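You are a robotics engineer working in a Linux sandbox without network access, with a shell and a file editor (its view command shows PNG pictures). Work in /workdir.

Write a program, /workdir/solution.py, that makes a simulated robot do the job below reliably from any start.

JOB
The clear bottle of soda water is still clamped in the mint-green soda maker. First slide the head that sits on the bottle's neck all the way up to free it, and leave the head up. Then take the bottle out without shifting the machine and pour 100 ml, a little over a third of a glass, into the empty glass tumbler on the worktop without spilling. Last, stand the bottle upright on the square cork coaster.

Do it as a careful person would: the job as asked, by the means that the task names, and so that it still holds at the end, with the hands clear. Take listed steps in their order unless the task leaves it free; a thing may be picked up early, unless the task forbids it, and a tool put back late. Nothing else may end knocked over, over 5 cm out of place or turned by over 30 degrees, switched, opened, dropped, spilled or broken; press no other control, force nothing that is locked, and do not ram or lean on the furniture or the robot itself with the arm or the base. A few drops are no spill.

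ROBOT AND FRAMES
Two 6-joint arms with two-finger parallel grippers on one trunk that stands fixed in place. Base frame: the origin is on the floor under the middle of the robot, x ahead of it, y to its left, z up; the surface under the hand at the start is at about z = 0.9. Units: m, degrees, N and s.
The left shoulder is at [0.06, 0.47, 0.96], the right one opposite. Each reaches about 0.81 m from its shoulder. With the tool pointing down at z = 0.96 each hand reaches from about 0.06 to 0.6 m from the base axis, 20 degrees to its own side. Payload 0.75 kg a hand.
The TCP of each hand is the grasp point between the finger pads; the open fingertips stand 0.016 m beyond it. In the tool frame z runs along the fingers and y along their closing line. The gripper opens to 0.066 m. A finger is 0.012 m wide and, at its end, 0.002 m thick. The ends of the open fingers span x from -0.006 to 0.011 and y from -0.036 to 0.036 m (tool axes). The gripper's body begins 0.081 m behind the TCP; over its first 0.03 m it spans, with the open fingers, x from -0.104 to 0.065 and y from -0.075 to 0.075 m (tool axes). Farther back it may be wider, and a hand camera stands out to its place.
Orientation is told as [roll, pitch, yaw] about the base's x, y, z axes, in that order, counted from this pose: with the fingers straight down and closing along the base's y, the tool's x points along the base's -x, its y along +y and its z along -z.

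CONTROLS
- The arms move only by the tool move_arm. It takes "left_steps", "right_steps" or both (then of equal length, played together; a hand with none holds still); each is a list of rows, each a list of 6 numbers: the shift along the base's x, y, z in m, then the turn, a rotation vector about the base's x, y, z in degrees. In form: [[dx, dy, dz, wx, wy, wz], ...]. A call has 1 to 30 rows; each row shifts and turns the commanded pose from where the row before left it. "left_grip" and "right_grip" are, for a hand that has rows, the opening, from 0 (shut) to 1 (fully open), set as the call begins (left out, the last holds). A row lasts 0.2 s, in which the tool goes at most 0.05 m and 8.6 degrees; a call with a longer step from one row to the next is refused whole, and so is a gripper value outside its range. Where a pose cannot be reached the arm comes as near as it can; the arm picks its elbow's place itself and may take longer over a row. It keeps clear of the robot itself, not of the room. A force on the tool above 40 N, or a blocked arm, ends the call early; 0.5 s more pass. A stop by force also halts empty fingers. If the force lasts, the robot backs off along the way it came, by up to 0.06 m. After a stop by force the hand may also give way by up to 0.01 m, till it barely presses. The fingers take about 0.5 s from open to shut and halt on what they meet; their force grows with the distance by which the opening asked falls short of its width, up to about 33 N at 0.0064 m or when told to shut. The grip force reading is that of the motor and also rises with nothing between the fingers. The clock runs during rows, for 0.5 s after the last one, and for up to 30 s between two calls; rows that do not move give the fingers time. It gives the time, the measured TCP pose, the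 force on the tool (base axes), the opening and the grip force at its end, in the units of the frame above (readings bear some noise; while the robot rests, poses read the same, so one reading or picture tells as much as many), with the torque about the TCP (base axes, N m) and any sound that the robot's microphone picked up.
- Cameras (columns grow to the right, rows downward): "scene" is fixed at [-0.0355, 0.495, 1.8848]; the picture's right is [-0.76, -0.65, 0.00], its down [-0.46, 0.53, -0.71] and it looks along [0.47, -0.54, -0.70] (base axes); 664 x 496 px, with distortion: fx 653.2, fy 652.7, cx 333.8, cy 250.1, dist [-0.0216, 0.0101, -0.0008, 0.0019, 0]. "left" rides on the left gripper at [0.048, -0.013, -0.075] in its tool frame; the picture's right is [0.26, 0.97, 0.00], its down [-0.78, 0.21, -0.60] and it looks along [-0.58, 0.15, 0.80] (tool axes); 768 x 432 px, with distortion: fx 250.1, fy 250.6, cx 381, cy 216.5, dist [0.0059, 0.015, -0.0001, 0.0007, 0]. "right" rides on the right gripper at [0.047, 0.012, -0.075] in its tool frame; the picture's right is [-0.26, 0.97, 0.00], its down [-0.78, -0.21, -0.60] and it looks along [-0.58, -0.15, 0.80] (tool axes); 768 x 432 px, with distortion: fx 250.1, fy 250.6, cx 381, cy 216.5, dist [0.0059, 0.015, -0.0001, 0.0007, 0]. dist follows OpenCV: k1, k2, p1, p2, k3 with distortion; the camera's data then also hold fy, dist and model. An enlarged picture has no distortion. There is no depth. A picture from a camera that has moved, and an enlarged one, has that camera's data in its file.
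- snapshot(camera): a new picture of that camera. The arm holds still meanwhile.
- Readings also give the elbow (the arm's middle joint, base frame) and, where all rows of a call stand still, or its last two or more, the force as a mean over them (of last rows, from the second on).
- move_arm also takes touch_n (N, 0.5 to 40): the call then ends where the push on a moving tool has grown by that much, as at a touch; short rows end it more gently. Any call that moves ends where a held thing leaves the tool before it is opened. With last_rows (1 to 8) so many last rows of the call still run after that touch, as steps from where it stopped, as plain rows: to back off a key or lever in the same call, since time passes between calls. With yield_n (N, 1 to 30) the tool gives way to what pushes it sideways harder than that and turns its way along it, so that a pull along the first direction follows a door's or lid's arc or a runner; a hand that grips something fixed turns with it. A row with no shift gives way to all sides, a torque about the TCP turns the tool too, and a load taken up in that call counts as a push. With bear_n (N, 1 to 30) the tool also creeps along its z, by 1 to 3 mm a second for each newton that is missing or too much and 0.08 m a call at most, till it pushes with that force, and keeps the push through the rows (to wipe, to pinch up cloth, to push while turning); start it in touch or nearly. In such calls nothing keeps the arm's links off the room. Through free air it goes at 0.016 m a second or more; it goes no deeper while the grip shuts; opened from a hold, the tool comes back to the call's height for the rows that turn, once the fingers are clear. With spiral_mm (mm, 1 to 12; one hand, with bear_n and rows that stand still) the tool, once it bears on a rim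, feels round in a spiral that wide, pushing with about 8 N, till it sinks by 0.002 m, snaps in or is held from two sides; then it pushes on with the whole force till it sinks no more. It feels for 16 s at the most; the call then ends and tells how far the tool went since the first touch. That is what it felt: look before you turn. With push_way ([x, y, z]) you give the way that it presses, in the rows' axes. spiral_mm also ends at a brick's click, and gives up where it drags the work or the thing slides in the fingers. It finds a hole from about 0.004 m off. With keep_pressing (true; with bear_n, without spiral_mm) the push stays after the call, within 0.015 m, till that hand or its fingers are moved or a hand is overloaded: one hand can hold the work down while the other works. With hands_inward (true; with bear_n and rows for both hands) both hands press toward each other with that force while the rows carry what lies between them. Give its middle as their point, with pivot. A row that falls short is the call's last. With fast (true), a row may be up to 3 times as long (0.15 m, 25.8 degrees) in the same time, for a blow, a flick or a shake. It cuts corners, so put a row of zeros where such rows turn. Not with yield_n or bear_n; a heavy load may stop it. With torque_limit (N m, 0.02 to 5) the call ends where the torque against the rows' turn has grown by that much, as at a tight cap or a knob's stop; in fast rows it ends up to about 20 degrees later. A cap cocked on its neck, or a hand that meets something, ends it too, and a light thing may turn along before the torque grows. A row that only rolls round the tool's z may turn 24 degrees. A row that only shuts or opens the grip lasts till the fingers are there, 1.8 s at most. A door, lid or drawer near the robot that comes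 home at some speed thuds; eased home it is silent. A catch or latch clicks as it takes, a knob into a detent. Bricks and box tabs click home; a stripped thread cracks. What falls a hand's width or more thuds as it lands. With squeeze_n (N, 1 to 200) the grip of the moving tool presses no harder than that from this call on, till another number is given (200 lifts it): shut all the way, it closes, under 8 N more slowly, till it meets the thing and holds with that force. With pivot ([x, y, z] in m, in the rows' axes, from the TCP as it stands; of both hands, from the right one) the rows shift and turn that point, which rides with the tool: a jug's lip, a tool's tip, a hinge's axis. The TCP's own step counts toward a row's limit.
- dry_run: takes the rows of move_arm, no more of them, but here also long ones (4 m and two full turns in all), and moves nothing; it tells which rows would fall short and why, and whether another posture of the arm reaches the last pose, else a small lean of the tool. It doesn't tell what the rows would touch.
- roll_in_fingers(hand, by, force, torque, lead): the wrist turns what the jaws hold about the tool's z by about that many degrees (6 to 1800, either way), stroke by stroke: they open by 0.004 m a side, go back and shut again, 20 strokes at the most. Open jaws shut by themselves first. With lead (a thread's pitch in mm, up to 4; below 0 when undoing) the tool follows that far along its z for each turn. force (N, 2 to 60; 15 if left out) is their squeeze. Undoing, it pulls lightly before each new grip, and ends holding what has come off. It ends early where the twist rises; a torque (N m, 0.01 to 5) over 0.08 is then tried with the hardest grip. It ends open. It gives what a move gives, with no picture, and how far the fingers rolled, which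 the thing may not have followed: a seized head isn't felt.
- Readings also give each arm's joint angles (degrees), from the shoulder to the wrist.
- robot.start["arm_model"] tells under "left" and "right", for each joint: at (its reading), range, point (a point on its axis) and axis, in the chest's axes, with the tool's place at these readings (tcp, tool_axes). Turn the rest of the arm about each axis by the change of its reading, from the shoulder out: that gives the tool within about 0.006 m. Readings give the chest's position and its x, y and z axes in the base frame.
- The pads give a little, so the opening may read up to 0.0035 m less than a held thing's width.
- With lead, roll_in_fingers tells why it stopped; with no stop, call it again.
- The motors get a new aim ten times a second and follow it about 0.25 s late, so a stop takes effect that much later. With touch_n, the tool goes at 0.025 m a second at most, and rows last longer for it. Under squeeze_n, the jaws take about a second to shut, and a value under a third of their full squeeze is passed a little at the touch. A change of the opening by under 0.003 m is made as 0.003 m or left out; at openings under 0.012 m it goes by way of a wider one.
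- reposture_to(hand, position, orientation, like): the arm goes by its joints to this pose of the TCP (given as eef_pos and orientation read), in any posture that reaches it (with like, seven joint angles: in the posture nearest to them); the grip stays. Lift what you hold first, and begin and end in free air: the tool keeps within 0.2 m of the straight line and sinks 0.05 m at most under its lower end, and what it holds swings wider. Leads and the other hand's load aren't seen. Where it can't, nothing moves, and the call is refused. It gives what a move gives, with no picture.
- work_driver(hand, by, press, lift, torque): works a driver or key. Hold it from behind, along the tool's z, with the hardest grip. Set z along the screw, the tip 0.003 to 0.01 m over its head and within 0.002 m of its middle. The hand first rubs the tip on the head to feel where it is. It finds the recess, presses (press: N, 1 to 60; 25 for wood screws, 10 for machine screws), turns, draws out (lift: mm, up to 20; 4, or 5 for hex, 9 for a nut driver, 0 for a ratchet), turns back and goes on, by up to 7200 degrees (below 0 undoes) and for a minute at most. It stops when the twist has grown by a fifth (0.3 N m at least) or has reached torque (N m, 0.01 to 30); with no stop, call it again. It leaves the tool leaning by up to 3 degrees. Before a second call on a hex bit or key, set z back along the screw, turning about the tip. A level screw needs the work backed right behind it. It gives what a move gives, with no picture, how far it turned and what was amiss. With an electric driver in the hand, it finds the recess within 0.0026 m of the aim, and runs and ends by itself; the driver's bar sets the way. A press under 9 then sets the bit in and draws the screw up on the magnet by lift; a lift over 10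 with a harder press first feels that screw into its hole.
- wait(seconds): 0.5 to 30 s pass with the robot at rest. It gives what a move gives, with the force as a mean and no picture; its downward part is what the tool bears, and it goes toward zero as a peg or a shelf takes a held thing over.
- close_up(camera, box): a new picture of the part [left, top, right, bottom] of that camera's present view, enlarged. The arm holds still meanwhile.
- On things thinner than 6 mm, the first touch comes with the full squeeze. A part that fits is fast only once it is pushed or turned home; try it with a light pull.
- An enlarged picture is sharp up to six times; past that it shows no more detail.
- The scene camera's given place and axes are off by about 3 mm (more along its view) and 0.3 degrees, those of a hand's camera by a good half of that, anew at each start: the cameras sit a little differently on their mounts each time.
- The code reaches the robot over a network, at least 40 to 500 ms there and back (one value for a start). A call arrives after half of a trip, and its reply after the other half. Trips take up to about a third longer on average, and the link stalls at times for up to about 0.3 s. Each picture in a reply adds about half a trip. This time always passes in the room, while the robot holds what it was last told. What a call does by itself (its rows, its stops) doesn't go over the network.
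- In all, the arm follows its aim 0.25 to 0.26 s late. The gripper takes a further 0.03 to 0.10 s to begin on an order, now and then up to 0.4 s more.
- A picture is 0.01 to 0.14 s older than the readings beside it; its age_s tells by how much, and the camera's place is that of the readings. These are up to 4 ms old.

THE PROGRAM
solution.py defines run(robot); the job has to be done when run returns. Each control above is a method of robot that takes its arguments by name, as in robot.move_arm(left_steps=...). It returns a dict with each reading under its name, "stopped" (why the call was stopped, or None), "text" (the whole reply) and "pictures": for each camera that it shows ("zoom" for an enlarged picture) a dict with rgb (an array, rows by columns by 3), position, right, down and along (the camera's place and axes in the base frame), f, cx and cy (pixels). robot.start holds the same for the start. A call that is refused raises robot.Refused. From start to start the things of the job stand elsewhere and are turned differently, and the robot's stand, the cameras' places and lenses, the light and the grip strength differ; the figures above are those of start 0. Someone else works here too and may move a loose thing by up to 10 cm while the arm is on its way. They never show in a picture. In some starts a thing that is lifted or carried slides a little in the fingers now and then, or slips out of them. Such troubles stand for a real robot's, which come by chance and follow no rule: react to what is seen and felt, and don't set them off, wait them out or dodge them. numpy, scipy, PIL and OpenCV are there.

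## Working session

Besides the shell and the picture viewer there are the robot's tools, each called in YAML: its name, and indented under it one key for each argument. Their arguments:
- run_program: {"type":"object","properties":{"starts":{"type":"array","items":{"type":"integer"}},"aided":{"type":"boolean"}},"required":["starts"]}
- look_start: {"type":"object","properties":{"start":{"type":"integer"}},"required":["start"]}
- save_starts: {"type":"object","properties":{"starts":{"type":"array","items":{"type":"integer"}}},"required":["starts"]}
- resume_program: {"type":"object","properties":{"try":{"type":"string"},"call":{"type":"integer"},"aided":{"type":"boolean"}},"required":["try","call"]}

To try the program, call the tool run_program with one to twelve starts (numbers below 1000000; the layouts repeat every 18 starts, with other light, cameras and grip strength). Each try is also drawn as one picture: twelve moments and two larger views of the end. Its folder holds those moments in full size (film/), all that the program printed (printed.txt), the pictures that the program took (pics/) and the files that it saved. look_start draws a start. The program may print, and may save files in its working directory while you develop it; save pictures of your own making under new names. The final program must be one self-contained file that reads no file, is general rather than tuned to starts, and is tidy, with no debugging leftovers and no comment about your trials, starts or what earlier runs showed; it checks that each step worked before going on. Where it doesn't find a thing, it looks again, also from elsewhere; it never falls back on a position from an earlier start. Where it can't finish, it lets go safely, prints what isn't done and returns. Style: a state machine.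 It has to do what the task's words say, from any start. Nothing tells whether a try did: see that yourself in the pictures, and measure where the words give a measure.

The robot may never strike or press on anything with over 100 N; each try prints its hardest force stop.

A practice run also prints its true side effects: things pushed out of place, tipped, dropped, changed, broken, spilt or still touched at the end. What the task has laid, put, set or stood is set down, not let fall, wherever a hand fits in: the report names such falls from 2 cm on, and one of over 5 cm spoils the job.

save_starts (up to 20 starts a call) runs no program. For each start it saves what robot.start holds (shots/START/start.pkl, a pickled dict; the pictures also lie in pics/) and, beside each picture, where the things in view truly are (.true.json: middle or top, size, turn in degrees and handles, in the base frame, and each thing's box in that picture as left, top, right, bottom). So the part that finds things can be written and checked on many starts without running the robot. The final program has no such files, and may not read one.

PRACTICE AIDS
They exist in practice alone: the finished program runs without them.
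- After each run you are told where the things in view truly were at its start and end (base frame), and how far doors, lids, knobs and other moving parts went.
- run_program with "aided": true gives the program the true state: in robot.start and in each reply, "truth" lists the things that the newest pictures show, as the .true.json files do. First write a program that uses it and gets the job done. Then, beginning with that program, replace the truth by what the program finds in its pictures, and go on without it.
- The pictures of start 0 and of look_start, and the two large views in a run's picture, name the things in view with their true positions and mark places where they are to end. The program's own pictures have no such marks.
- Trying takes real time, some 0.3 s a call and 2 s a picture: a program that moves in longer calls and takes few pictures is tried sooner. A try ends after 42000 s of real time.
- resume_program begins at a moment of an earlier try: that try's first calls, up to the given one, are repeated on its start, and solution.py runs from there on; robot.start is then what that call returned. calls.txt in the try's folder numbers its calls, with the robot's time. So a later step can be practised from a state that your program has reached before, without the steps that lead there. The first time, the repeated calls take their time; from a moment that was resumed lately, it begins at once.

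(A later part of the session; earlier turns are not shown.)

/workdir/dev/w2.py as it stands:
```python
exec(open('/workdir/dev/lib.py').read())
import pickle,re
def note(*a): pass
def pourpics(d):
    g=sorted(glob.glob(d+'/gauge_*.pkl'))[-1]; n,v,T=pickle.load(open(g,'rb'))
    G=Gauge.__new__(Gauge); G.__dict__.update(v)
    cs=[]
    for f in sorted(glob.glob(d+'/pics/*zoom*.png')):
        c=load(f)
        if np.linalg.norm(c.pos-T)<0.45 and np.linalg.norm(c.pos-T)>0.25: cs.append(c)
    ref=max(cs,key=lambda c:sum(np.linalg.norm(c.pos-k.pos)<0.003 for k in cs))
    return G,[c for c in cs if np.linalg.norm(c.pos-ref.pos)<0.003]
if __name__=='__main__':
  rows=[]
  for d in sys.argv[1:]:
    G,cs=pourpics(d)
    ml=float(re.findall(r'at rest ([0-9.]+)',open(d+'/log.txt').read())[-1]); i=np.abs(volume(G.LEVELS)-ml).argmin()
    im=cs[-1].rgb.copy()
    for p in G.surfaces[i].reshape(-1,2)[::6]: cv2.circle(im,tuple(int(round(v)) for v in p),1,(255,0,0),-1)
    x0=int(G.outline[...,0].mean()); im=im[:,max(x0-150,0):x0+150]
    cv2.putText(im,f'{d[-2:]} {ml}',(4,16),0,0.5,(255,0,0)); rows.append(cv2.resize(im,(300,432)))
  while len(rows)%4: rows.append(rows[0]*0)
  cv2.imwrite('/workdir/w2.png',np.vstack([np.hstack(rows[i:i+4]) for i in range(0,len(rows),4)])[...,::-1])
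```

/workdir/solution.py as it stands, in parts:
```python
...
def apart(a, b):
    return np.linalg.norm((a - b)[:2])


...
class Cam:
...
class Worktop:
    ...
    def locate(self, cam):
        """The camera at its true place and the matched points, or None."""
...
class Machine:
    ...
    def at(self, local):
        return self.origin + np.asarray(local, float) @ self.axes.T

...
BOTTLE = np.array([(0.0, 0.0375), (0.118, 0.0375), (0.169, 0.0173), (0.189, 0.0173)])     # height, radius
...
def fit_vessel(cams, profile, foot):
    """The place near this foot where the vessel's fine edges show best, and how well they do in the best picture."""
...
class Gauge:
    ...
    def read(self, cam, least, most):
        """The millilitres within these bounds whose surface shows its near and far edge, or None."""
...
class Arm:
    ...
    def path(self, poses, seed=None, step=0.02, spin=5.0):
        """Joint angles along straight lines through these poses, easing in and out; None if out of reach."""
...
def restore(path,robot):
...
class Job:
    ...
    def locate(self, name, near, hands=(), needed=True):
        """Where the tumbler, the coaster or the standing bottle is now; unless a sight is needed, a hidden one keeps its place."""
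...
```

```bash
cd /workdir; cat dev/glass.py; cat dev/lg.sh; ls runs/030_start7 runs/030_start7/pics | head -120
```

```text
def gradients(cam, sigma):
    """The slopes of the picture's log brightness, to the right and downward."""
    level = np.log(cv2.GaussianBlur(cam.rgb.astype(np.float32).mean(2), (0, 0), sigma) + 25)
    return cv2.Sobel(level, cv2.CV_32F, 1, 0, scale=sigma / 8), cv2.Sobel(level, cv2.CV_32F, 0, 1, scale=sigma / 8)


def edge_strength(slopes, uv, typical=0.006):
    """How much the picture changes across these curves (..., points, 2) rather than along them, from -1 to 1."""
    along = np.gradient(uv, axis=-2)
    along /= np.linalg.norm(along, axis=-1, keepdims=True) + 1e-9
    gx, gy = pick(slopes[0], uv), pick(slopes[1], uv)
    across, lengthwise = gx * along[..., 1] - gy * along[..., 0], gx * along[..., 0] + gy * along[..., 1]
    return np.nan_to_num((across ** 2 - 2 * lengthwise ** 2).clip(-across ** 2 - lengthwise ** 2) / (gx ** 2 + gy ** 2 + typical ** 2))


def climb(score, start, spans, rounds=4, count=7):
    """The best point of a batch score, sought on ever finer grids; and its score."""
    best, spans = np.array(start, float), np.array(spans, float)
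    for _ in range(rounds):
        points = best + np.array(list(itertools.product(*[np.linspace(-s, s, count) if s else [0] for s in spans])))
        values = score(points)
        best, spans = points[values.argmax()], spans * 2.5 / (count - 1)
        count = 5
    return best, values.max()


def best_of(score, points):
    return points[np.concatenate([score(part) for part in np.array_split(points, len(points) // 2000 + 1)]).argmax()]


def find_mouth(cam, pose, expected):
    """The middle of the bottle's mouth between the fingers, in the tool frame, and how well its rim shows."""
    p, R = pose
    slopes = gradients(cam, 1.3)
    rims = np.array([ring(radius, 72)[:, [2, 0, 1]] for radius in (0.0173, 0.0153)])

    def score(middles):
        shown = edge_strength(slopes, cam.project(p + (middles[:, None, None] + rims) @ R.T)).mean((1, 2))
        return shown - 1000 * (middles[:, 2] - expected[2]) ** 2
    grid = lattice((0.0, -0.004, -0.01), (0.025, 0.004, 0.014), 0.0008)
    coarse = np.concatenate([score(part) for part in np.array_split(grid, 8)])
    return max((climb(score, grid[i], [0.0006] * 3, 2, 5) for i in np.argsort(-coarse)[:25]), key=lambda fit: fit[1])


def arc(cam, middle, radius, start, stop, count):
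    """Part of a level circle, by the angle from the side that faces the camera; as offsets from its middle."""
    near = unit((cam.pos - middle) * [1, 1, 0])
    angles = np.radians(np.linspace(start, stop, count))[:, None]
    return radius * (np.cos(angles) * near + np.sin(angles) * np.cross(UP, near))


def flanks(cam, foot, profile, count):
    """The two side lines of an upright vessel as this camera sees them; as offsets from its foot."""
    heights = np.linspace(profile[0, 0], profile[-1, 0], count)
    radii = np.interp(heights, *profile.T)
    slopes = np.gradient(radii, heights)
    away = cam.pos - foot
    near = unit(away * [1, 1, 0])
    cosine = np.clip((radii + slopes * (away[2] - heights)) / (away @ near), -1, 1)
    return np.array([heights[:, None] * UP + radii[:, None] * (cosine[:, None] * near + side * np.sqrt(1 - cosine[:, None] ** 2) * np.cross(UP, near))
                     for side in (1, -1)])


def vessel_lines(cam, foot, profile):
    """The flanks, the near foot line and the rim of a vessel as this camera sees them; as offsets from its foot."""
    height, radius = profile[-1]
    return np.array([*flanks(cam, foot, profile, 50), arc(cam, foot, profile[0, 1], -80, 80, 50),
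                     height * UP + arc(cam, foot, radius, -90, 90, 50), height * UP + arc(cam, foot, radius, 90, 270, 50)])


def fit_vessel(cams, profile, foot):
    """The place near this foot where the vessel's fine edges show best, and how well they do in the best picture."""
    views = [(cam, vessel_lines(cam, foot, profile), gradients(cam, max(0.0006 * cam.K[0, 0] / np.linalg.norm(foot - cam.pos), 0.8)))
             for cam in cams]

    def votes(feet):
        return np.array([edge_strength(slopes, cam.project(feet[:, None, None] + lines)).mean((1, 2)) for cam, lines, slopes in views])
    foot, _ = climb(lambda feet: (np.maximum(votes(feet), 0) ** 2).sum(0), foot, (0.016, 0.016, 0), 2, 33)
    return foot, votes(foot[None]).max()


def volume(level):
    """The millilitres that the tumbler holds up to this level."""
    floor, narrow = TUMBLER_INSIDE[0]
    wide = np.interp(level, *TUMBLER_INSIDE.T)
    return 1e6 * np.pi * (level - floor) * (narrow ** 2 + narrow * wide + wide ** 2) / 3


class Gauge:
    """Reads the water's level in close pictures of the tumbler, all taken from one place."""
    LEVELS = np.arange(0.009, 0.09, 0.00025)
    DRIFT = 24      # pixels by which the picture may creep

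    def __init__(self, cam, foot):
        curves = vessel_lines(cam, foot, TUMBLER)
        axes = np.array([unit(np.cross(UP, foot - cam.pos)), UP, unit(foot + 0.05 * UP - cam.pos)])
        shift = np.zeros(3)
        for sigma, spans, count in ((2.5, (0.008, 0.005, 0.008), 17), (1.5, (0.001, 0.001, 0.004), 9)):
            slopes = gradients(cam, sigma)

            def score(shifts):
                return edge_strength(slopes, cam.project(foot + (shifts @ axes)[:, None, None] + curves)).mean((1, 2))
            shift, self.quality = climb(score, shift, spans, 2, count)
        self.foot = foot + shift @ axes
        self.outline = cam.project(self.foot + curves)
        halves = np.array([arc(cam, self.foot, 1, -75, 75, 60), arc(cam, self.foot, 1, 105, 255, 60)])
        levels = self.LEVELS[:, None, None, None]
        self.surfaces = cam.project(self.foot + levels * UP + np.interp(levels, *TUMBLER_INSIDE.T) * halves)
        self.before = np.maximum(self.edges(cam), 0)
        self.first = self.texture(cam)[self.DRIFT:-self.DRIFT, self.DRIFT:-self.DRIFT]
        self.last, self.calm = self.pattern(cam), np.inf

    @staticmethod
    def texture(cam):
        return np.tanh(np.dstack(gradients(cam, 1.5)) / 0.01)

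    def steadied(self, cam):
        """The picture shifted back by as much as it has crept since the first one."""
        match = cv2.matchTemplate(self.texture(cam), self.first, cv2.TM_CCORR)
        row, column = np.unravel_index(match.argmax(), match.shape)
        fine = np.pad(match, 1, 'edge')
        x = self.DRIFT - column - peak_offset(*fine[row + 1, column:column + 3])
        y = self.DRIFT - row - peak_offset(*fine[row:row + 3, column + 1])
        note('drift', round(x, 1), round(y, 1))
        cam = copy.copy(cam)
        cam.rgb = cv2.warpAffine(cam.rgb, np.array([[1, 0, x], [0, 1, y]], float), cam.rgb.shape[1::-1], borderMode=cv2.BORDER_REPLICATE)
        return cam

    def edges(self, cam):
        """How well the near and the far edge of a surface show at each level."""
        return np.mean([edge_strength(gradients(cam, sigma), self.surfaces, 0.008).mean(2) for sigma in (1.5, 2.5)], axis=0)

    def pattern(self, cam):
        return np.nan_to_num([pick(slope, self.surfaces[self.LEVELS < 0.06]) for slope in gradients(cam, 1.5)])

    def stirred(self, cam):
        """Whether the tumbler's inside has changed since the last picture, more than it does while all is calm."""
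        now = self.pattern(cam)
        change, self.last = np.abs(now - self.last).mean(), now
        self.calm = min(self.calm, change)
        note('change', round(change / self.calm, 1))
        return change > 1.8 * self.calm

    def read(self, cam, least, most):
        """The millilitres within these bounds whose surface shows its near and far edge, or None."""
        note('outline', round(edge_strength(gradients(cam, 1.5), self.outline).mean() / self.quality, 2))
        if edge_strength(gradients(cam, 1.5), self.outline).mean() < 0.2 * self.quality:
            raise Halt('the tumbler is no longer in its place')
        new = self.edges(cam) - 0.7 * self.before
        total = (new + maximum_filter1d(new, 9, axis=0)).sum(1) / 2 + 0.3 * new[:, 0]
        amounts = volume(self.LEVELS)
        note('free peak', round(amounts[total.argmax()], 1), round(total.max(), 2))
        total[(amounts < least) | (amounts > most)] = 0
        return amounts[total.argmax()] if total.max() > 0.3 else None
# lg.sh dir [pattern]: compact log
sed -e 's/np.float64//g; s/np.int64//g; s/  */ /g; s/\[ /[/g; s/ \]/]/g; s/\. / /g; s/\.\]/]/g' $1/log.txt | grep -v "${3:-^$}" | grep "${2:-.}" | sed -e 's/ p=\[[^]]*\]//; s/ T=\[[^]]*\]//' | cut -c1-${W:-190}
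runs/030_start7:
calls.txt
cams_152_tumbler.pkl
cams_153_coaster.pkl
cams_165_bottle.pkl
cams_166_tumbler.pkl
cams_171_bottle.pkl
cams_182_tumbler.pkl
cams_187_tumbler.pkl
cams_217_coaster.pkl
cams_219_coaster.pkl
cams_227_bottle.pkl
cams_229_coaster.pkl
film
film.png
gauge_189.pkl
log.txt
pics
printed.txt
solution.py
state_0_survey.pkl
state_105_take_out.pkl
state_132_recover.pkl
state_138_take_out.pkl
state_14_raise_head.pkl
state_151_park.pkl
state_164_pick_up.pkl
state_181_aim.pkl
state_187_pour.pkl
state_215_stand.pkl
state_225_check.pkl
state_229_end.pkl
state_44_check_head.pkl
state_57_take_out.pkl
state_79_recover.pkl
state_85_take_out.pkl
state_99_recover.pkl

runs/030_start7/pics:
000_left.json
000_left.png
000_right.json
000_right.png
000_scene.json
000_scene.png
004_scene.json
004_scene.png
007_zoom.json
007_zoom.png
008_zoom.json
008_zoom.png
009_left.json
009_left.png
010_right.json
010_right.png
013_left.json
013_left.png
016_left.json
016_left.png
018_right.json
018_right.png
022_right.json
022_right.png
076_zoom.json
076_zoom.png
077_left.json
077_left.png
081_right.json
081_right.png
083_left.json
083_left.png
084_zoom.json
084_zoom.png
089_zoom.json
089_zoom.png
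097_zoom.json
097_zoom.png
102_zoom.json
102_zoom.png
116_left.json
116_left.png
117_zoom.json
117_zoom.png
125_zoom.json
125_zoom.png
138_left.json
138_left.png
139_zoom.json
139_zoom.png
147_zoom.json
147_zoom.png
153_zoom.json
153_zoom.png
162_zoom.json
162_zoom.png
172_left.json
172_left.png
173_zoom.json
173_zoom.png
181_zoom.json
181_zoom.png
183_zoom.json
183_zoom.png
185_zoom.json
185_zoom.png
186_zoom.json
186_zoom.png
193_zoom.json
193_zoom.png
200_zoom.json
200_zoom.png
201_zoom.json
201_zoom.png
206_zoom.json
206_zoom.png
207_right.json
207_right.png
215_zoom.json
215_zoom.png
217_zoom.json
```

```bash
cd /workdir; W=230 sh dev/lg.sh runs/030_start7 . | sed -n '/check_head/,/== park/p' | head -70; cat dev/mont.py
```

```text
== check_head call 44 wall 181
back: t=105.2 q=[43 -4 126 -144 57 -126] gap=0.066 F=[12 -9 -1] head=0.0 [0.561, 0.251] B=[0.561, 0.266, 1.01] tilt=0
Roff: t=110.3 q=[52 46 21 -2 10 169] gap=0.0 F=[3 3 -6] head=0.0 [0.561, 0.251] B=[0.561, 0.266, 1.01] tilt=0
Rback: t=128.3 q=[52 21 71 -3 -9 170] gap=0.0 F=[1 3 6] head=0.0 [0.561, 0.251] B=[0.561, 0.266, 1.01] tilt=0
head_lift [0.5653 0.2667 0.9025 0.0573] [12 118 68] [((0.0), (0)), ((0.0532), (41)), ((0.0535), (40)), ((0.0573), (68)), ((0.0573), (68))]
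== take_out call 57 wall 234
machine [0.5667 0.2676 0.2733 0.055] [130 123 37]
ring [0.5559 0.2781 0.926] 0.41512476571648416
at neck: t=149.3 err=[0.6 -0.2 0.6] rot=[0.1 -0.3 0.1] q=[33 6 115 -131 42 -46] gap=0.066 F=[2 -2 -8] head=0.0 [0.561, 0.251] B=[0.561, 0.266, 1.01] tilt=0
shut: t=151.3 err=[1 -0.1 1.9] rot=[0.3 -0.2 -0.2] q=[32 5 115 -131 41 -46] gap=0.0341 F=[0 -2 -3] head=0.0 [0.561, 0.251] B=[0.562, 0.271, 1.012] tilt=3
mouth [5.3 -1.4 7.8] 0.32 [11.1 -0.1 -0.9] 0.0341
at neck: t=158.2 err=[-0.6 0.2 -0.1] rot=[0.5 -0.2 -0] q=[33 6 116 -131 42 -45] gap=0.066 F=[11 -6 -5] head=0.0 [0.561, 0.251] B=[0.561, 0.267, 1.01] tilt=0
shut: t=160.3 err=[-0.8 1.5 1.2] rot=[0.1 -0.3 0.3] q=[33 6 116 -131 42 -45] gap=0.0342 F=[9 -6 -1] head=0.0 [0.561, 0.251] B=[0.562, 0.273, 1.012] tilt=2
mouth [9.7 0.6 6.9] 0.23 [16.1 1.5 0.9] 0.0342
at neck: t=164.1 err=[-0.5 -0.4 0.1] rot=[0.5 -0.1 -0.2] q=[33 5 115 -131 41 -46] gap=0.066 F=[-0 -1 -9] head=0.0 [0.561, 0.251] B=[0.561, 0.269, 1.01] tilt=0
shut: t=166.2 err=[-0.2 0.1 0.9] rot=[0.1 0.1 0.2] q=[33 5 115 -130 41 -46] gap=0.0339 F=[-1 1 -4] head=0.0 [0.561, 0.251] B=[0.562, 0.272, 1.012] tilt=2
mouth [7 -2 7.9] 0.3 [12.8 0 0.1] 0.0339
!! take_out the left arm was stopped: stopped in row 7 (left hand): the held thing left the tool; the commanded pose is now the measured one
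L: t=169.4 q=[32 3 112 -127 39 -50] gap=0.0 F=[2 -2 2] head=0.0 [0.561, 0.251] B=[0.561, 0.268, 1.01] tilt=0
R: t=137.5 q=[56 -36 116 128 -65 65] gap=0.0655 F=[7 8 6] head=0.0 [0.561, 0.251] B=[0.561, 0.266, 1.01] tilt=0
== recover call 79 wall 308
travel left 0 0 0.02 124
== take_out call 85 wall 327
machine [0.5667 0.2678 0.2871 0.055] [132 123 37]
ring [0.5543 0.2801 0.926] 0.40546725264111466
at neck: t=198.0 err=[0.4 0.4 -0.5] rot=[-0.3 -0.2 -0] q=[32 5 116 -131 42 -45] gap=0.066 F=[0 -1 5] head=0.0 [0.561, 0.251] B=[0.561, 0.268, 1.01] tilt=0
shut: t=200.1 err=[0.4 -0.7 -0.1] rot=[0.2 -0.4 -0.4] q=[32 5 116 -132 42 -45] gap=0.0341 F=[-0 -2 4] head=0.0001 [0.561, 0.251] B=[0.561, 0.272, 1.012] tilt=3
mouth [6.1 0.4 8.8] 0.23 [13.1 -0.7 -0.3] 0.0341
!! take_out the left arm was stopped: stopped in row 7 (left hand): the held thing left the tool; the commanded pose is now the measured one
L: t=203.3 q=[32 2 113 -128 39 -50] gap=0.0 F=[2 -2 3] head=0.0001 [0.561, 0.251] B=[0.561, 0.264, 1.01] tilt=0
R: t=182.1 q=[57 -36 117 128 -66 65] gap=0.0655 F=[-1 0 -1] head=0.0 [0.561, 0.251] B=[0.561, 0.268, 1.01] tilt=0
== recover call 99 wall 363
travel left 0 0 0.02 125
== take_out call 105 wall 382
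machine [0.5666 0.2677 0.3042 0.055] [128 125 36]
ring [0.554 0.2765 0.926] 0.43706933440141776
at neck: t=230.9 err=[0.6 0.8 1.9] rot=[-0.5 -0 0.1] q=[33 5 115 -130 41 -46] gap=0.066 F=[-4 4 1] head=0.0001 [0.561, 0.251] B=[0.561, 0.264, 1.01] tilt=0
shut: t=233.0 err=[0.9 0.9 2.2] rot=[-0.5 -0.3 0.1] q=[33 5 115 -130 42 -46] gap=0.0339 F=[-4 2 1] head=0.0001 [0.561, 0.251] B=[0.561, 0.269, 1.012] tilt=3
mouth [4.2 -0.7 9.5] 0.35 [10.8 1 -0.8] 0.0339
at neck: t=238.7 err=[0.1 -1 0.5] rot=[0.2 -0.3 -0.1] q=[33 6 116 -131 42 -45] gap=0.0659 F=[-11 8 -2] head=0.0001 [0.561, 0.251] B=[0.561, 0.265, 1.01] tilt=0
shut: t=240.8 err=[0.4 -2.6 -0] rot=[0.1 -0 -0.3] q=[33 6 115 -131 42 -45] gap=0.0342 F=[-10 6 -0] head=0.0001 [0.561, 0.251] B=[0.561, 0.268, 1.012] tilt=2
mouth [22.5 -3.7 -0.5] 0.2 [17.8 -2.6 -0.5] 0.0342
at neck: t=248.7 err=[-0.1 0.6 2.4] rot=[-0.3 -0.2 0.1] q=[33 5 115 -130 42 -46] gap=0.066 F=[9 -6 -3] head=0.0001 [0.561, 0.251] B=[0.561, 0.266, 1.01] tilt=0
shut: t=250.8 err=[-0.5 1 2] rot=[-0.2 -0 0.1] q=[33 5 115 -130 42 -46] gap=0.0339 F=[7 -6 -0] head=0.0001 [0.561, 0.251] B=[0.561, 0.271, 1.012] tilt=3
mouth [5.3 -1.1 10.1] 0.31 [11.9 1 0.6] 0.0339
!! take_out the left arm was stopped: stopped in row 6 (left hand): the held thing left the tool; the commanded pose is now the measured one
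L: t=253.8 q=[33 2 113 -126 39 -51] gap=0.0 F=[3 -2 2] head=0.0001 [0.561, 0.251] B=[0.563, 0.267, 1.01] tilt=0
R: t=216.0 q=[57 -36 117 128 -66 65] gap=0.0655 F=[-0 0 -0] head=0.0001 [0.561, 0.251] B=[0.561, 0.264, 1.01] tilt=0
== recover call 132 wall 442
travel left 0 0 0.02 125
== take_out call 138 wall 458
machine [0.5666 0.2678 0.2593 0.055] [130 125 37]
ring [0.5506 0.2837 0.926] 0.367069340389234
seat [0.5686 0.2695 0.916] 0.549289687905153
at neck: t=279.6 err=[1.1 2 -1] rot=[0.4 0.2 0.3] q=[33 9 113 -130 42 -46] gap=0.0655 F=[-10 5 0] head=0.0001 [0.561, 0.251] B=[0.563, 0.267, 1.01] tilt=0
shut: t=281.7 err=[1.8 1 -0.2] rot=[0 -0.1 -0.1] q=[33 9 112 -131 42 -45] gap=0.0315 F=[-7 4 1] head=0.0001 [0.561, 0.251] B=[0.563, 0.267, 1.011] tilt=0
mouth [13.2 0.8 1.7] 0.43 [13.2 1 -1.7] 0.0315
lift: t=284.7 q=[32 7 110 -127 39 -49] gap=0.0315 F=[0 -2 -15] head=0.0001 [0.561, 0.251] B=[0.564, 0.268, 1.034] tilt=0
mouth [13 0.5 1.8] 0.53 [13.2 1 -1.7] 0.0315
out: t=289.0 q=[48 -12 132 -115 52 -56] gap=0.0315 F=[13 -10 -5] head=0.0001 [0.561, 0.251] B=[0.431, 0.277, 1.034] tilt=1
== park call 151 wall 501
import sys,glob
from PIL import Image
out,cols,scale=sys.argv[1],int(sys.argv[2]),float(sys.argv[3])
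fs=[f for a in sys.argv[4:] for f in sorted(glob.glob(a))]
ims=[Image.open(f).convert('RGB') for f in fs]
ims=[i.resize((int(i.width*scale),int(i.height*scale)),Image.LANCZOS) for i in ims]
w,h=max(i.width for i in ims),max(i.height for i in ims)
W=Image.new('RGB',(w*cols,h*((len(ims)+cols-1)//cols)))
for j,i in enumerate(ims): W.paste(i,(w*(j%cols),h*(j//cols)))
W.save(out); print(len(fs),W.size)
```

```bash
cd /workdir; for d in runs/030_start*; do [ -d $d ] || continue; echo $d; W=170 sh dev/lg.sh $d '^ring\|^seat\|^machine\|!!'; done; for s in 5 0; do W=200 sh dev/lg.sh runs/030_start$s . | sed -n '/== take_out/,/== park/p' | grep -v '^travel\|^R:'; done
```

```text
runs/030_start0
machine [0.5104 0.1631 0.4056 0.055] [105 145 43]
ring [0.4928 0.1745 0.926] 0.2305808233702838
seat [0.5108 0.1631 0.916] 0.6640733338808231
!! take_out the left arm was stopped: stopped in row 8 (left hand): the held thing left the tool; the commanded pose is now the measured one
machine [0.5104 0.1632 0.4124 0.055] [101 141 43]
ring [0.4996 0.1677 0.926] 0.3758152849746977
seat [0.511 0.1616 0.916] 0.5837095201755544
runs/030_start17
machine [0.511 0.1622 0.3457 0.055] [110 152 46]
ring [0.496 0.163 0.926] 0.2519022764464371
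seat [0.5186 0.1592 0.916] 0.6552068373499876
runs/030_start19
machine [0.5127 0.2681 1.026 0.055] [115 138 30]
ring [0.4943 0.2756 0.926] 0.2041248343836271
seat [0.5141 0.2675 0.916] 0.4535980863427239
runs/030_start27
machine [0.5079 0.1752 0.455 0.055] [93 154 52]
ring [0.4959 0.162 0.926] 0.2725375078962938
seat [0.5139 0.1742 0.916] 0.45958704022452007
runs/030_start29
machine [0.5563 0.2665 0.5212 0.055] [108 127 35]
ring [0.5456 0.2787 0.926] 0.3473661417599317
seat [0.5589 0.2662 0.916] 0.5343911970279271
runs/030_start32
machine [0.5627 0.2196 0.6873 0.055] [111 91 26]
ring [0.5377 0.2303 0.926] 0.20223438210910205
seat [0.5631 0.2196 0.916] 0.49844028986084854
runs/030_start5
machine [0.5157 0.1651 0.5273 0.055] [118 98 23]
ring [0.5037 0.1642 0.926] 0.20387304418783173
seat [0.5157 0.1661 0.916] 0.48938035730989066
!! take_out the left arm was stopped: stopped in row 7 (left hand): the held thing left the tool; the commanded pose is now the measured one
machine [0.5157 0.1653 0.4697 0.055] [116 101 24]
ring [0.4947 0.168 0.926] 0.2076921542310476
seat [0.5171 0.1659 0.916] 0.5151626234450476
runs/030_start7
machine [0.5667 0.2676 0.2733 0.055] [130 123 37]
ring [0.5559 0.2781 0.926] 0.41512476571648416
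!! take_out the left arm was stopped: stopped in row 7 (left hand): the held thing left the tool; the commanded pose is now the measured one
machine [0.5667 0.2678 0.2871 0.055] [132 123 37]
ring [0.5543 0.2801 0.926] 0.40546725264111466
!! take_out the left arm was stopped: stopped in row 7 (left hand): the held thing left the tool; the commanded pose is now the measured one
machine [0.5666 0.2677 0.3042 0.055] [128 125 36]
ring [0.554 0.2765 0.926] 0.43706933440141776
!! take_out the left arm was stopped: stopped in row 6 (left hand): the held thing left the tool; the commanded pose is now the measured one
machine [0.5666 0.2678 0.2593 0.055] [130 125 37]
ring [0.5506 0.2837 0.926] 0.367069340389234
seat [0.5686 0.2695 0.916] 0.549289687905153
== take_out call 43 wall 189
machine [0.5157 0.1651 0.5273 0.055] [118 98 23]
ring [0.5037 0.1642 0.926] 0.20387304418783173
seat [0.5157 0.1661 0.916] 0.48938035730989066
at neck: t=125.0 err=[0 0.1 0.1] rot=[0.1 -0.2 -0] q=[44 10 110 -132 46 -40] gap=0.0661 F=[-13 8 -1] head=0.0 [0.512, 0.151] B=[0.511, 0.166, 1.01] tilt=0
shut: t=127.4 err=[1.2 -0.2 -2.1] rot=[0.1 -0 -0.1] q=[44 11 110 -132 46 -40] gap=0.0317 F=[-11 8 -0] head=0.0 [0.512, 0.151] B=[0.512, 0.165, 1.011] tilt=0
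mouth [12.2 1.3 3.2] 0.42 [15.1 0.1 -1.2] 0.0317
!! take_out the left arm was stopped: stopped in row 7 (left hand): the held thing left the tool; the commanded pose is now the measured one
L: t=130.9 q=[44 8 107 -129 43 -44] gap=0.0 F=[0 1 -1] head=0.0 [0.512, 0.151] B=[0.513, 0.165, 1.01] tilt=0
== recover call 53 wall 238
== take_out call 59 wall 258
machine [0.5157 0.1653 0.4697 0.055] [116 101 24]
ring [0.4947 0.168 0.926] 0.2076921542310476
seat [0.5171 0.1659 0.916] 0.5151626234450476
at neck: t=157.0 err=[-0.1 -0.9 -0.5] rot=[-0.3 -0 -0.2] q=[44 11 110 -132 46 -40] gap=0.0661 F=[-12 9 -1] head=0.0 [0.512, 0.151] B=[0.513, 0.165, 1.01] tilt=0
shut: t=159.3 err=[1.2 -0.2 -1.7] rot=[-0.3 0.3 -0.1] q=[44 11 110 -132 45 -40] gap=0.0317 F=[-9 7 0] head=0.0001 [0.512, 0.151] B=[0.513, 0.165, 1.011] tilt=0
mouth [11.8 1.5 3.8] 0.42 [14.6 0.2 -1.2] 0.0317
lift: t=162.7 q=[44 8 107 -128 42 -44] gap=0.0317 F=[-0 -1 -14] head=0.0001 [0.512, 0.151] B=[0.514, 0.164, 1.043] tilt=1
mouth [13.5 1.3 1.8] 0.32 [11.8 0.2 -1.2] 0.0317
lift more: t=167.5 q=[44 9 107 -128 43 -44] gap=0.0317 F=[2 1 -13] head=0.0001 [0.512, 0.151] B=[0.515, 0.166, 1.037] tilt=0
out: t=171.1 q=[59 -10 129 -116 56 -51] gap=0.031 F=[11 -13 -6] head=0.0001 [0.512, 0.151] B=[0.384, 0.198, 1.034] tilt=2
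== park call 74 wall 313
== take_out call 45 wall 182
machine [0.5104 0.1631 0.4056 0.055] [105 145 43]
ring [0.4928 0.1745 0.926] 0.2305808233702838
seat [0.5108 0.1631 0.916] 0.6640733338808231
at neck: t=116.1 err=[-0.2 -0.1 -0.5] rot=[-0 -0.2 -0] q=[46 10 111 -135 44 -39] gap=0.066 F=[-12 10 -2] head=0.0 [0.51, 0.151] B=[0.51, 0.166, 1.01] tilt=0
shut: t=118.3 err=[0.7 0 0.3] rot=[0 -0.1 0] q=[46 10 111 -135 43 -40] gap=0.031 F=[-9 8 0] head=0.0001 [0.51, 0.151] B=[0.51, 0.165, 1.011] tilt=0
mouth [13.5 1.2 1.6] 0.45 [12.7 0.2 -0.6] 0.031
!! take_out the left arm was stopped: stopped in row 8 (left hand): the held thing left the tool; the commanded pose is now the measured one
L: t=121.7 q=[46 7 109 -132 41 -44] gap=0.0 F=[2 -2 2] head=0.0001 [0.51, 0.151] B=[0.51, 0.165, 1.01] tilt=0
== recover call 56 wall 235
== take_out call 62 wall 253
machine [0.5104 0.1632 0.4124 0.055] [101 141 43]
ring [0.4996 0.1677 0.926] 0.3758152849746977
seat [0.511 0.1616 0.916] 0.5837095201755544
at neck: t=146.9 err=[0.4 -0.4 -0.3] rot=[0.2 -0.3 -0.2] q=[46 10 111 -136 43 -39] gap=0.0658 F=[-10 11 0] head=0.0001 [0.51, 0.151] B=[0.51, 0.165, 1.01] tilt=0
shut: t=149.1 err=[0.5 -1.3 -0.2] rot=[0.5 -0.3 -0.2] q=[46 10 111 -135 43 -40] gap=0.0307 F=[-10 11 0] head=0.0001 [0.51, 0.151] B=[0.51, 0.164, 1.011] tilt=0
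mouth [15.1 -0.4 -1] 0.5 [13.2 -1.2 -0.8] 0.0307
at neck: t=156.3 err=[0.3 2.5 -1.1] rot=[-0.4 0.4 0.5] q=[46 10 111 -134 43 -40] gap=0.0658 F=[-1 1 4] head=0.0001 [0.51, 0.151] B=[0.51, 0.164, 1.01] tilt=0
shut: t=158.6 err=[-0.2 0.8 -0.8] rot=[0 -0 0.1] q=[46 10 111 -135 43 -40] gap=0.031 F=[0 0 6] head=0.0001 [0.51, 0.151] B=[0.51, 0.166, 1.011] tilt=1
mouth [14.7 -0.8 -0.3] 0.46 [12.3 0.7 0.4] 0.031
lift: t=161.3 q=[47 8 109 -132 41 -44] gap=0.031 F=[-1 1 -15] head=0.0001 [0.51, 0.151] B=[0.51, 0.163, 1.031] tilt=1
mouth [14.4 -0.5 -0] 0.46 [14.7 0.7 0.4] 0.031
out: t=165.4 q=[62 -10 131 -120 55 -51] gap=0.03 F=[9 -13 -4] head=0.0001 [0.51, 0.151] B=[0.377, 0.195, 1.033] tilt=2
== park call 84 wall 318
```

```bash
cd /workdir; tail -n 30 dev/x5.py dev/x6.py; cat dev/lib.py; W=200 sh dev/lg.sh runs/028_start17 . | sed -n '/== take_out/,$p' | grep -v '^travel\|^R:' | head -30; ls runs/028_start17/*.pkl
```

```text
==> dev/x5.py <==
src=open('/workdir/dev/w2.py').read().split("if __name__")[0]; exec(src)
import re
N=[]
def note(*a): N.append(a)
for d in sys.argv[1:]:
    if not glob.glob(d+'/gauge_*'): continue
    G,cs=pourpics(d)
    if d.endswith('027_start5'): cs=[load(f'runs/027_start5/pics/{n}_zoom.png') for n in (129,132,134,136,138,141,143)]; G.__dict__.update(pickle.load(open(d+'/gauge_101.pkl','rb'))[1])
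    g=G; g.first=g.texture(cs[0])[24:-24,24:-24]; out=[]
    for c in cs[1:]:
        if c.rgb.shape!=cs[0].rgb.shape: out.append('shape'); continue
        N.clear(); s=g.steadied(c)
        q=[edge_strength(gradients(x,1.5),g.outline).mean()/g.quality for x in (c,s)]
        out.append('%.0f,%.0f:%.2f>%.2f'%(*N[0][1:],*q))
    try: r=[]
    except Halt: pass
    try:
        g.quality=0
        for x in (c,s): N.clear(); r+=[g.read(x,30,160),N[-1][2]]
    except Halt: r=None
    print(d[-11:],' '.join(out[::2]),np.round(np.array(r,float),2))

==> dev/x6.py <==
exec(open('/workdir/dev/sol_028.py').read())
import sys,glob,json
def cam(d): c=Cam.__new__(Cam); c.__dict__.update(d); return c
def load(path):
    d=json.load(open(path[:-4]+'.json')); d['rgb']=cv2.imread(path)[...,::-1].copy(); return Cam(d)
G=((0,0,0.016),(-0.015,0,0.026),(-0.04,0,0.026),(-0.015,0,0.016),(-0.04,0,0.016))
def tr(cams,m): return ' '.join('%s%.2f'%(((f-m.origin)*1000).round().astype(int),q) for f,q in (fit_vessel(cams,BOTTLE,m.at(g)) for g in G))
job,_=restore('runs/028_start17/state_70_pick_up.pkl',None)
fs=sorted(glob.glob('runs/028_start17/cams_*bottle.pkl'),key=lambda f:int(f.split('_')[-2]))[:4]
for f in fs:
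    name,cs,near,places,T=pickle.load(open(f,'rb')); print(len(cs),tr([cam(c) for c in cs],job.machine))
for s in (17,5,7,0,1,14,28):
    d=f'runs/028_start{s}'; job,_=restore(glob.glob(d+'/state_*_take_out.pkl')[0],None)
    ps=sorted(glob.glob(d+'/pics/*.png'))
    for a,b in zip(ps,ps[1:]):
        if 'left' in a and 'zoom' in b:
            c=load(a)
            if abs(c.pos[2]-1.133)<.02 and apart(c.pos,job.machine.origin)<.21:
                r=job.worktop.locate(c)
                print(s,r is not None,tr([r[0] if r else c,load(b)],job.machine)); print('   scene',tr([load(b)],job.machine))
import sys,glob,os; sys.path.insert(0,'/workdir/dev')
from ov import *
for f in ('reg','mach','shape','glass','find','arm'): exec(open(f'/workdir/dev/{f}.py').read())
def cam(d): c=Cam.__new__(Cam); c.__dict__.update(d); return c
== take_out call 46 wall 216
machine [0.5108 0.1626 0.3149 0.055] [109 145 46]
at neck: t=128.3 err=[0.2 1.1 0.2] rot=[-0.2 -0.1 0.3] q=[46 10 112 -134 44 -41] gap=0.066 F=[7 -9 -6] head=0.0 [0.511, 0.151] B=[0.511, 0.166, 1.01] tilt=0
shut: t=130.4 err=[-0 2.1 1.3] rot=[0.4 -0.1 0.3] q=[45 10 112 -134 43 -42] gap=0.0344 F=[9 -9 -1] head=0.0 [0.511, 0.151] B=[0.511, 0.167, 1.011] tilt=0
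lift: t=132.7 q=[45 8 110 -130 40 -46] gap=0.0307 F=[3 -2 -14] head=0.0 [0.511, 0.151] B=[0.513, 0.167, 1.029] tilt=1
slide [11.9 1.4 3.6] 0.39 [18.2 1.9 0.5] 0.0344 0.0307 0.0063
lift more: t=134.5 q=[45 7 110 -129 40 -47] gap=0.0307 F=[2 -2 -13] head=0.0 [0.511, 0.151] B=[0.512, 0.166, 1.034] tilt=1
!! take_out the left arm was stopped: stopped in row 7 (left hand): the held thing left the tool; the commanded pose is now the measured one
L: t=137.2 q=[51 -2 121 -126 46 -48] gap=0.0 F=[-1 2 -2] head=0.0 [0.511, 0.151] B=[0.484, 0.169, 1.02] tilt=0
== recover call 64 wall 280
== pick_up call 70 wall 297
locate bottle 1 [0.373 0.2114 0.9] 0.1 [-78.3 35.8 0]
locate bottle 3 [0.4347 0.1836 0.9] 0.1 [-16.6 8 0]
locate tumbler 1 [0.4443 -0.0703 0.9] 1.17 [-0.6 0.6 0]
locate bottle 2 [0.3889 0.2527 0.9] 0.3 [-62.4 77.1 0]
locate bottle 3 [0.3872 0.2516 0.9] 0.24 [-64.1 76 0]
!! pick_up the bottle is not to be seen
L: t=179.3 q=[67 -45 127 -54 56 -122] gap=0.066 F=[5 -7 8] head=0.0 [0.511, 0.151] B=[0.484, 0.169, 1.02] tilt=0
== recover call 91 wall 382
== pick_up call 93 wall 388
locate bottle 1 [0.3732 0.2118 0.9] 0.18 [-78.1 36.2 0]
locate bottle 3 [0.3879 0.2686 0.9] 0.23 [-63.4 92.9 0]
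locate tumbler 1 [0.4443 -0.0703 0.9] 1.18 [0 0 0]
locate bottle 2 [0.3886 0.2517 0.9] 0.27 [-62.7 76 0]
locate bottle 3 [0.3895 0.2602 0.9] 0.22 [-61.8 84.6 0]
!! pick_up the bottle is not to be seen
L: t=228.8 q=[67 -45 127 -55 56 -122] gap=0.066 F=[4 -8 8] head=0.0 [0.511, 0.151] B=[0.484, 0.169, 1.02] tilt=0
== recover call 115 wall 473
== pick_up call 117 wall 479
locate bottle 1 [0.4347 0.1904 0.9] 0.1 [-16.6 14.8 0]
runs/028_start17/cams_101_bottle.pkl
runs/028_start17/cams_102_tumbler.pkl
runs/028_start17/cams_107_bottle.pkl
runs/028_start17/cams_115_bottle.pkl
runs/028_start17/cams_118_bottle.pkl
runs/028_start17/cams_125_bottle.pkl
runs/028_start17/cams_126_tumbler.pkl
runs/028_start17/cams_132_bottle.pkl
runs/028_start17/cams_140_bottle.pkl
runs/028_start17/cams_143_bottle.pkl
runs/028_start17/cams_150_bottle.pkl
runs/028_start17/cams_151_tumbler.pkl
runs/028_start17/cams_156_bottle.pkl
runs/028_start17/cams_164_bottle.pkl
runs/028_start17/cams_167_bottle.pkl
runs/028_start17/cams_174_bottle.pkl
runs/028_start17/cams_175_tumbler.pkl
runs/028_start17/cams_180_bottle.pkl
runs/028_start17/cams_188_bottle.pkl
runs/028_start17/cams_191_bottle.pkl
runs/028_start17/cams_198_bottle.pkl
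runs/028_start17/cams_199_tumbler.pkl
runs/028_start17/cams_205_bottle.pkl
runs/028_start17/cams_213_bottle.pkl
runs/028_start17/cams_216_bottle.pkl
runs/028_start17/cams_223_bottle.pkl
runs/028_start17/cams_224_tumbler.pkl
runs/028_start17/cams_231_bottle.pkl
runs/028_start17/cams_239_bottle.pkl
runs/028_start17/cams_242_bottle.pkl
runs/028_start17/cams_249_bottle.pkl
runs/028_start17/cams_250_tumbler.pkl
runs/028_start17/cams_255_bottle.pkl
runs/028_start17/cams_263_bottle.pkl
runs/028_start17/cams_71_bottle.pkl
runs/028_start17/cams_78_bottle.pkl
runs/028_start17/cams_79_tumbler.pkl
runs/028_start17/cams_83_bottle.pkl
runs/028_start17/cams_91_bottle.pkl
runs/028_start17/cams_94_bottle.pkl
runs/028_start17/state_0_survey.pkl
runs/028_start17/state_115_recover.pkl
runs/028_start17/state_117_pick_up.pkl
runs/028_start17/state_140_recover.pkl
runs/028_start17/state_142_pick_up.pkl
runs/028_start17/state_14_raise_head.pkl
runs/028_start17/state_164_recover.pkl
runs/028_start17/state_166_pick_up.pkl
runs/028_start17/state_188_recover.pkl
runs/028_start17/state_190_pick_up.pkl
runs/028_start17/state_213_recover.pkl
runs/028_start17/state_215_pick_up.pkl
runs/028_start17/state_239_recover.pkl
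runs/028_start17/state_241_pick_up.pkl
runs/028_start17/state_263_give_up.pkl
runs/028_start17/state_265_end.pkl
runs/028_start17/state_37_check_head.pkl
runs/028_start17/state_46_take_out.pkl
runs/028_start17/state_64_recover.pkl
runs/028_start17/state_70_pick_up.pkl
runs/028_start17/state_91_recover.pkl
runs/028_start17/state_93_pick_up.pkl
```

```bash
cd /workdir; cat dev/base.py dev/find.py
```

```text
import copy
import itertools
import time
import cv2
import numpy as np
from scipy.ndimage import map_coordinates, maximum_filter1d
from scipy.optimize import least_squares, minimize
from scipy.spatial.transform import Rotation as Rot

UP = np.array([0.0, 0.0, 1.0])
TOOL_DOWN = np.diag([-1.0, 1.0, -1.0])


class Halt(Exception):
    """A step cannot be done or did not work."""


def unit(v):
    v = np.asarray(v, float)
    return v / np.linalg.norm(v)


def apart(a, b):
    return np.linalg.norm((a - b)[:2])


def turn(axis, degrees):
    return Rot.from_rotvec(unit(axis) * np.radians(degrees)).as_matrix()


def rotvec(R):
    return np.degrees(Rot.from_matrix(R).as_rotvec())


def heading(degrees):
    a = np.radians(degrees)
    return np.array([np.cos(a), np.sin(a), 0.0])


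def tool_axes(azimuth, dip, roll=0.0):
    """Fingers point along the azimuth, dipped below level; roll 0 has the camera underneath."""
    return turn(UP, azimuth) @ turn([0, 1, 0], dip - 90) @ TOOL_DOWN @ turn(UP, roll)


def from_rpy(rpy):
    return Rot.from_euler('xyz', rpy, degrees=True).as_matrix() @ TOOL_DOWN


class Kin:
    """Forward and inverse kinematics of one arm, over its six real joints."""

    def __init__(self, start, side):
        m = start['arm_model'][side]
        self.live = [i for i in range(7) if np.any(m['axis'][i])]
        self.at = np.array(m['at'], float)[self.live]
        self.range = np.array(m['range'], float)[self.live]
        self.point = np.array(m['point'], float)[self.live] + start['chest position']
        self.axis = np.array([unit(m['axis'][i]) for i in self.live])
        self.tcp = np.array(m['tcp'], float) + start['chest position']
        self.axes = Rot.from_matrix(np.array(m['tool_axes'], float).T).as_matrix()

    def chain(self, q):
        turns = Rot.from_rotvec(self.axis * np.radians(q - self.at)[:, None]).as_matrix()
        R, t, points, axes = np.eye(3), np.zeros(3), [], []
        for point, axis, Ri in zip(self.point, self.axis, turns):
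            points.append(R @ point + t)
            axes.append(R @ axis)
            t = t + R @ (point - Ri @ point)
            R = R @ Ri
        return R @ self.tcp + t, R @ self.axes, np.array(points), np.array(axes)

    def fk(self, q):
        return self.chain(q)[:2]

    def jacobian(self, q):
        p, _, points, axes = self.chain(q)
        return np.c_[np.cross(axes, p - points), axes].T

    def ik(self, p, R, seed):
        """The joint angles nearest to the seed that give this pose, or None."""
        q = np.array(seed, float)
        for _ in range(40):
            tcp, axes, points, lines = self.chain(q)
            e = np.r_[p - tcp, 0.2 * np.radians(rotvec(R @ axes.T))]
            if np.linalg.norm(e) < 2e-5:
                return q
            J = np.c_[np.cross(lines, tcp - points), 0.2 * lines].T
            dq = np.degrees(np.linalg.solve(J.T @ J + 1e-6 * np.eye(6), J.T @ e))
            q = np.clip(q + dq * min(1, 20 / np.abs(dq).max()), *self.range.T)
        return None


class Cam:
    def __init__(self, pic, cast=1.0):
        self.rgb = np.minimum(pic['rgb'] / cast, 255).round().astype(np.uint8)
        self.pos = np.array(pic['position'], float)
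        u, _, vt = np.linalg.svd(np.array([pic['right'], pic['down'], pic['along']], float))
        self.R = u @ vt
        self.K = np.array([[pic['f'], 0, pic['cx']], [0, pic.get('fy', pic['f']), pic['cy']], [0, 0, 1.0]])
        self.dist = np.array(pic.get('dist', np.zeros(5)), float)

    def project(self, P):
        d = (np.asarray(P, float) - self.pos) @ self.R.T
        z = np.maximum(d[..., 2], 1e-4)
        x, y = d[..., 0] / z, d[..., 1] / z
        k1, k2, p1, p2, k3 = self.dist
        r2 = np.minimum(x * x + y * y, 4.0)
        g = 1 + r2 * (k1 + r2 * (k2 + r2 * k3))
        xd = x * g + 2 * p1 * x * y + p2 * (r2 + 2 * x * x)
        yd = y * g + p1 * (r2 + 2 * y * y) + 2 * p2 * x * y
        return np.stack([self.K[0, 0] * xd + self.K[0, 2], self.K[1, 1] * yd + self.K[1, 2]], -1)

    def rays(self, uv):
        uv = np.asarray(uv, float)
        n = cv2.undistortPoints(uv.reshape(-1, 1, 2), self.K, self.dist).reshape(-1, 2)
        d = np.c_[n, np.ones(len(n))] @ self.R
        return (d / np.linalg.norm(d, axis=1, keepdims=True)).reshape(uv.shape[:-1] + (3,))

    def on_plane(self, uv, point, normal=UP):
        d = self.rays(uv)
        return self.pos + d * (((np.asarray(point, float) - self.pos) @ normal) / (d @ normal))[..., None]




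def silhouettes(cam, feet, profile):
    """The outline of an upright vessel at each of these feet, as a closed chain of pixels."""
    heights = np.linspace(0, profile[-1, 0], int(profile[-1, 0] / 0.008))
    radii = np.interp(heights, *profile.T)
    away = cam.pos - feet
    edge = np.arccos(np.clip((radii + np.gradient(radii, heights) * (away[:, 2:] - heights)) / np.hypot(away[:, :1], away[:, 1:2]), -1, 1))
    bow = np.linspace(-1, 1, 12)[1:-1]
    angles = np.arctan2(away[:, 1:2], away[:, :1]) + np.hstack([edge[:, :1] * bow, edge, np.pi + (np.pi - edge[:, -1:]) * bow, -edge[:, ::-1]])
    heights = np.r_[0 * bow, heights, 0 * bow + heights[-1], heights[::-1]]
    radii = np.interp(heights, *profile.T)
    return cam.project(feet[:, None] + np.stack([radii * np.cos(angles), radii * np.sin(angles), heights + 0 * angles], -1))


def blanked(cam, points):
    """The picture with the thing that these points outline painted out."""
    cam, ahead = copy.copy(cam), points[(points - cam.pos) @ cam.R[2] > 0.02]
    if len(ahead) > 2:
        hull = cv2.convexHull(cam.project(ahead).astype(np.int32))
        cam.rgb = cv2.fillConvexPoly(np.ascontiguousarray(cam.rgb).copy(), hull, (0, 0, 0))
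    return cam


def find_vessel(cams, profile, feet):
    """Near which of these feet a clear vessel stands, known by its dim and greenish outline; and how well that shows."""
    def scorer(gap):
        images = []
        for cam in cams:
            sigma = 0.6 * gap * cam.K[0, 0] / np.linalg.norm(feet.mean(0) - cam.pos)
            colours = np.log(balanced(cam) + 10)
            pale = ((np.ptp(colours, axis=2) < 0.15) & (colours.min(2) > 4.1)).astype(np.float32)
            pale = cv2.erode(pale, np.ones((5, 5), np.uint8))
            images.append([cv2.GaussianBlur(image * pale, (0, 0), sigma) for image in (colours[..., 0], colours[..., 0] - colours[..., 1], 1)])

        def score(places):
            votes, voters = 0, 0
            for cam, (red, warmth, pale) in zip(cams, images):
                chains = silhouettes(cam, places, profile)
                along = np.roll(chains, -1, 1) - np.roll(chains, 1, 1)
                normals = along[..., ::-1] * [-1, 1] / (np.linalg.norm(along, axis=2, keepdims=True) + 1e-9)
                sides = chains + np.multiply.outer([-gap, gap], normals * cam.K[0, 0] / np.linalg.norm(places - cam.pos, axis=1)[:, None, None])
                share = np.nan_to_num(pick(pale, sides)) + 1e-6
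                dimmer, greener = (np.nan_to_num(np.diff(pick(image, sides) / share, axis=0)[0]) for image in (red, warmth))
                seen = (share.min(0) > 0.5) & (pick(pale, 0.7 * chains + 0.3 * chains.mean(1, keepdims=True)) > 0.5)
                votes = votes + (seen * np.minimum(np.tanh(dimmer / 0.1), np.tanh(greener / 0.01))).mean(1)
                voters = voters + seen.mean(1)
            return votes / (0.7 * voters + 0.3)
        return score
    coarse = scorer(0.004)
    foot, quality = climb(coarse, best_of(coarse, feet), (0.004, 0.004, 0), 1)
    return climb(scorer(0.002), foot, (0.004, 0.004, 0), 2, 9)[0], quality


def find_vessel_again(cams, profile, feet, before, other):
    """The same for a vessel that was seen before, made exact by its edges; the other one, given by points, is left out."""
    rough, tint = find_vessel([blanked(cam, other) for cam in cams], profile, feet)
    foot, edges = max((fit_vessel(cams, profile, np.r_[guess[:2], before[2]]) for guess in (rough, before)), key=lambda fit: fit[1])
    return foot, edges + 0.5 * tint * (apart(foot, rough) < 0.02)


def find_coaster(cams, places):
    """Near which of these places the cork square lies, and how well its outline shows."""
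    side = np.c_[np.ones(8), np.linspace(-0.8, 0.8, 8), np.zeros(8)]
    square = np.vstack([side @ turn(UP, angle).T for angle in (0, 90, 180, 270)])
    places = places + COASTER_HEIGHT * UP
    views, likely = [], np.zeros(len(places), bool)
    for cam in cams:
        red, green, blue = np.moveaxis(np.log(balanced(cam)), 2, 0)
        cork = (np.clip((red - blue - 0.15) / 0.25, 0, 1) * (red - green < 0.42) * (red > 4)).astype(np.float32)
        pale = (np.clip((0.25 - np.abs(red - blue)) / 0.15, 0, 1) * (red > 4)).astype(np.float32)
        scale = cam.K[0, 0] / np.linalg.norm(places.mean(0) - cam.pos)
        views.append((cam, cork, pale, scale))
        likely |= pick(cv2.GaussianBlur(cork, (0, 0), 0.015 * scale), cam.project(places)) > 0.25
    if not likely.any():
        return None, 0.0

    def scorer(gap):
        blurred = [[cv2.GaussianBlur(image, (0, 0), 0.4 * gap * scale) for image in (cork, pale)] for _, cork, pale, scale in views]

        def score(poses):
            outline = square @ Rot.from_rotvec(poses[:, 3:] * UP).as_matrix().transpose(0, 2, 1)
            inside, outside = (poses[:, None, :3] + outline * (COASTER_SIDE / 2 + offset) for offset in (-gap, gap))
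            return sum(np.nan_to_num(pick(cork, cam.project(inside)) * pick(pale, cam.project(outside))).mean(1)
                       for cam, (cork, pale) in zip(cams, blurred))
        return score
    poses = np.vstack([np.c_[places[likely], np.full(likely.sum(), yaw)] for yaw in np.radians(np.arange(0, 90, 10))])
    pose, quality = climb(scorer(0.004), best_of(scorer(0.007), poses), (0.006, 0.006, 0, 0.15), 3)
    return pose[:3], quality
```

```bash
cd /workdir; cat > dev/x7.py <<'E'
exec(open('/workdir/solution.py').read())
import sys,glob,json
def cam(d): c=Cam.__new__(Cam); c.__dict__.update(d); return c
def load(path):
    d=json.load(open(path[:-4]+'.json')); d['rgb']=cv2.imread(path)[...,::-1].copy(); return Cam(d)
G=((0,0,0.016),(-0.028,0,0.026))
def tr(cams,m): return ' '.join('%s%.2f'%(((f-m.origin)*1000).round().astype(int),q) for f,q in (fit_vessel(cams,BOTTLE,m.at(g)) for g in G))
job,_=restore('runs/028_start17/state_70_pick_up.pkl',None)
fs=sorted(glob.glob('runs/028_start17/cams_*bottle.pkl'),key=lambda f:int(f.split('_')[-2]))[:4]
for f in fs:
    name,cs,near,places,T=pickle.load(open(f,'rb')); print('ON RING',len(cs),tr([cam(c) for c in cs],job.machine))
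for d in ['runs/030_start%d'%s for s in (7,0,29,19,27)]:
    job,_=restore(glob.glob(d+'/state_*_park.pkl')[0],None)
    ps=sorted(glob.glob(d+'/pics/*.png'))
    for a,b in zip(ps,ps[1:]):
        if 'left' in a and 'zoom' in b:
            c=load(a)
            if abs(c.pos[2]-1.137)<.025 and apart(c.pos,job.machine.origin)<.21:
                r=job.worktop.locate(c)
                print(d[-9:],r is not None,tr([r[0] if r else c,load(b)],job.machine),'| scene',tr([load(b)],job.machine))
E
mkdir -p /tmp/w && cd /workdir && python3 dev/x7.py; rm -f log.txt
```

```text
ON RING 1 [-17  -2  16]0.52 [-26   3  26]0.65
ON RING 3 [-15  -1  16]0.55 [-26   3  26]0.68
ON RING 2 [-16  -1  16]0.49 [-27   3  26]0.61
ON RING 3 [-17  -2  16]0.53 [-27   3  26]0.67
30_start7 True [ 2 -1 16]0.54 [-11  10  26]0.42 | scene [ 1  0 16]0.55 [-11  10  26]0.42
30_start7 True [ 2  1 16]0.52 [-11  12  26]0.40 | scene [ 3  0 16]0.55 [-12  13  26]0.41
30_start7 True [ 0 -2 16]0.57 [-13   9  26]0.43 | scene [ 0 -2 16]0.57 [-13   9  26]0.43
30_start7 True [ 2  1 16]0.55 [-16  16  26]0.37 | scene [ 3  0 16]0.55 [-16  16  26]0.37
30_start0 True [ 0  0 16]0.67 [-19  11  26]0.25 | scene [ 0  0 16]0.67 [-19  11  26]0.24
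30_start0 True [ 5 -4 16]0.61 [-11   5  26]0.37 | scene [ 0 -2 16]0.59 [-11   5  26]0.37
0_start29 True [ 3  0 16]0.53 [-11  12  26]0.35 | scene [ 1  1 16]0.56 [-11  12  26]0.35
0_start19 True [ 1  0 16]0.45 [-19   8  26]0.20 | scene [ 0  1 16]0.43 [-15  15  26]0.25
0_start27 True [ 2  1 16]0.35 [-12 -13  26]0.27 | scene [ 5  7 16]0.39 [-12 -13  26]0.27
```

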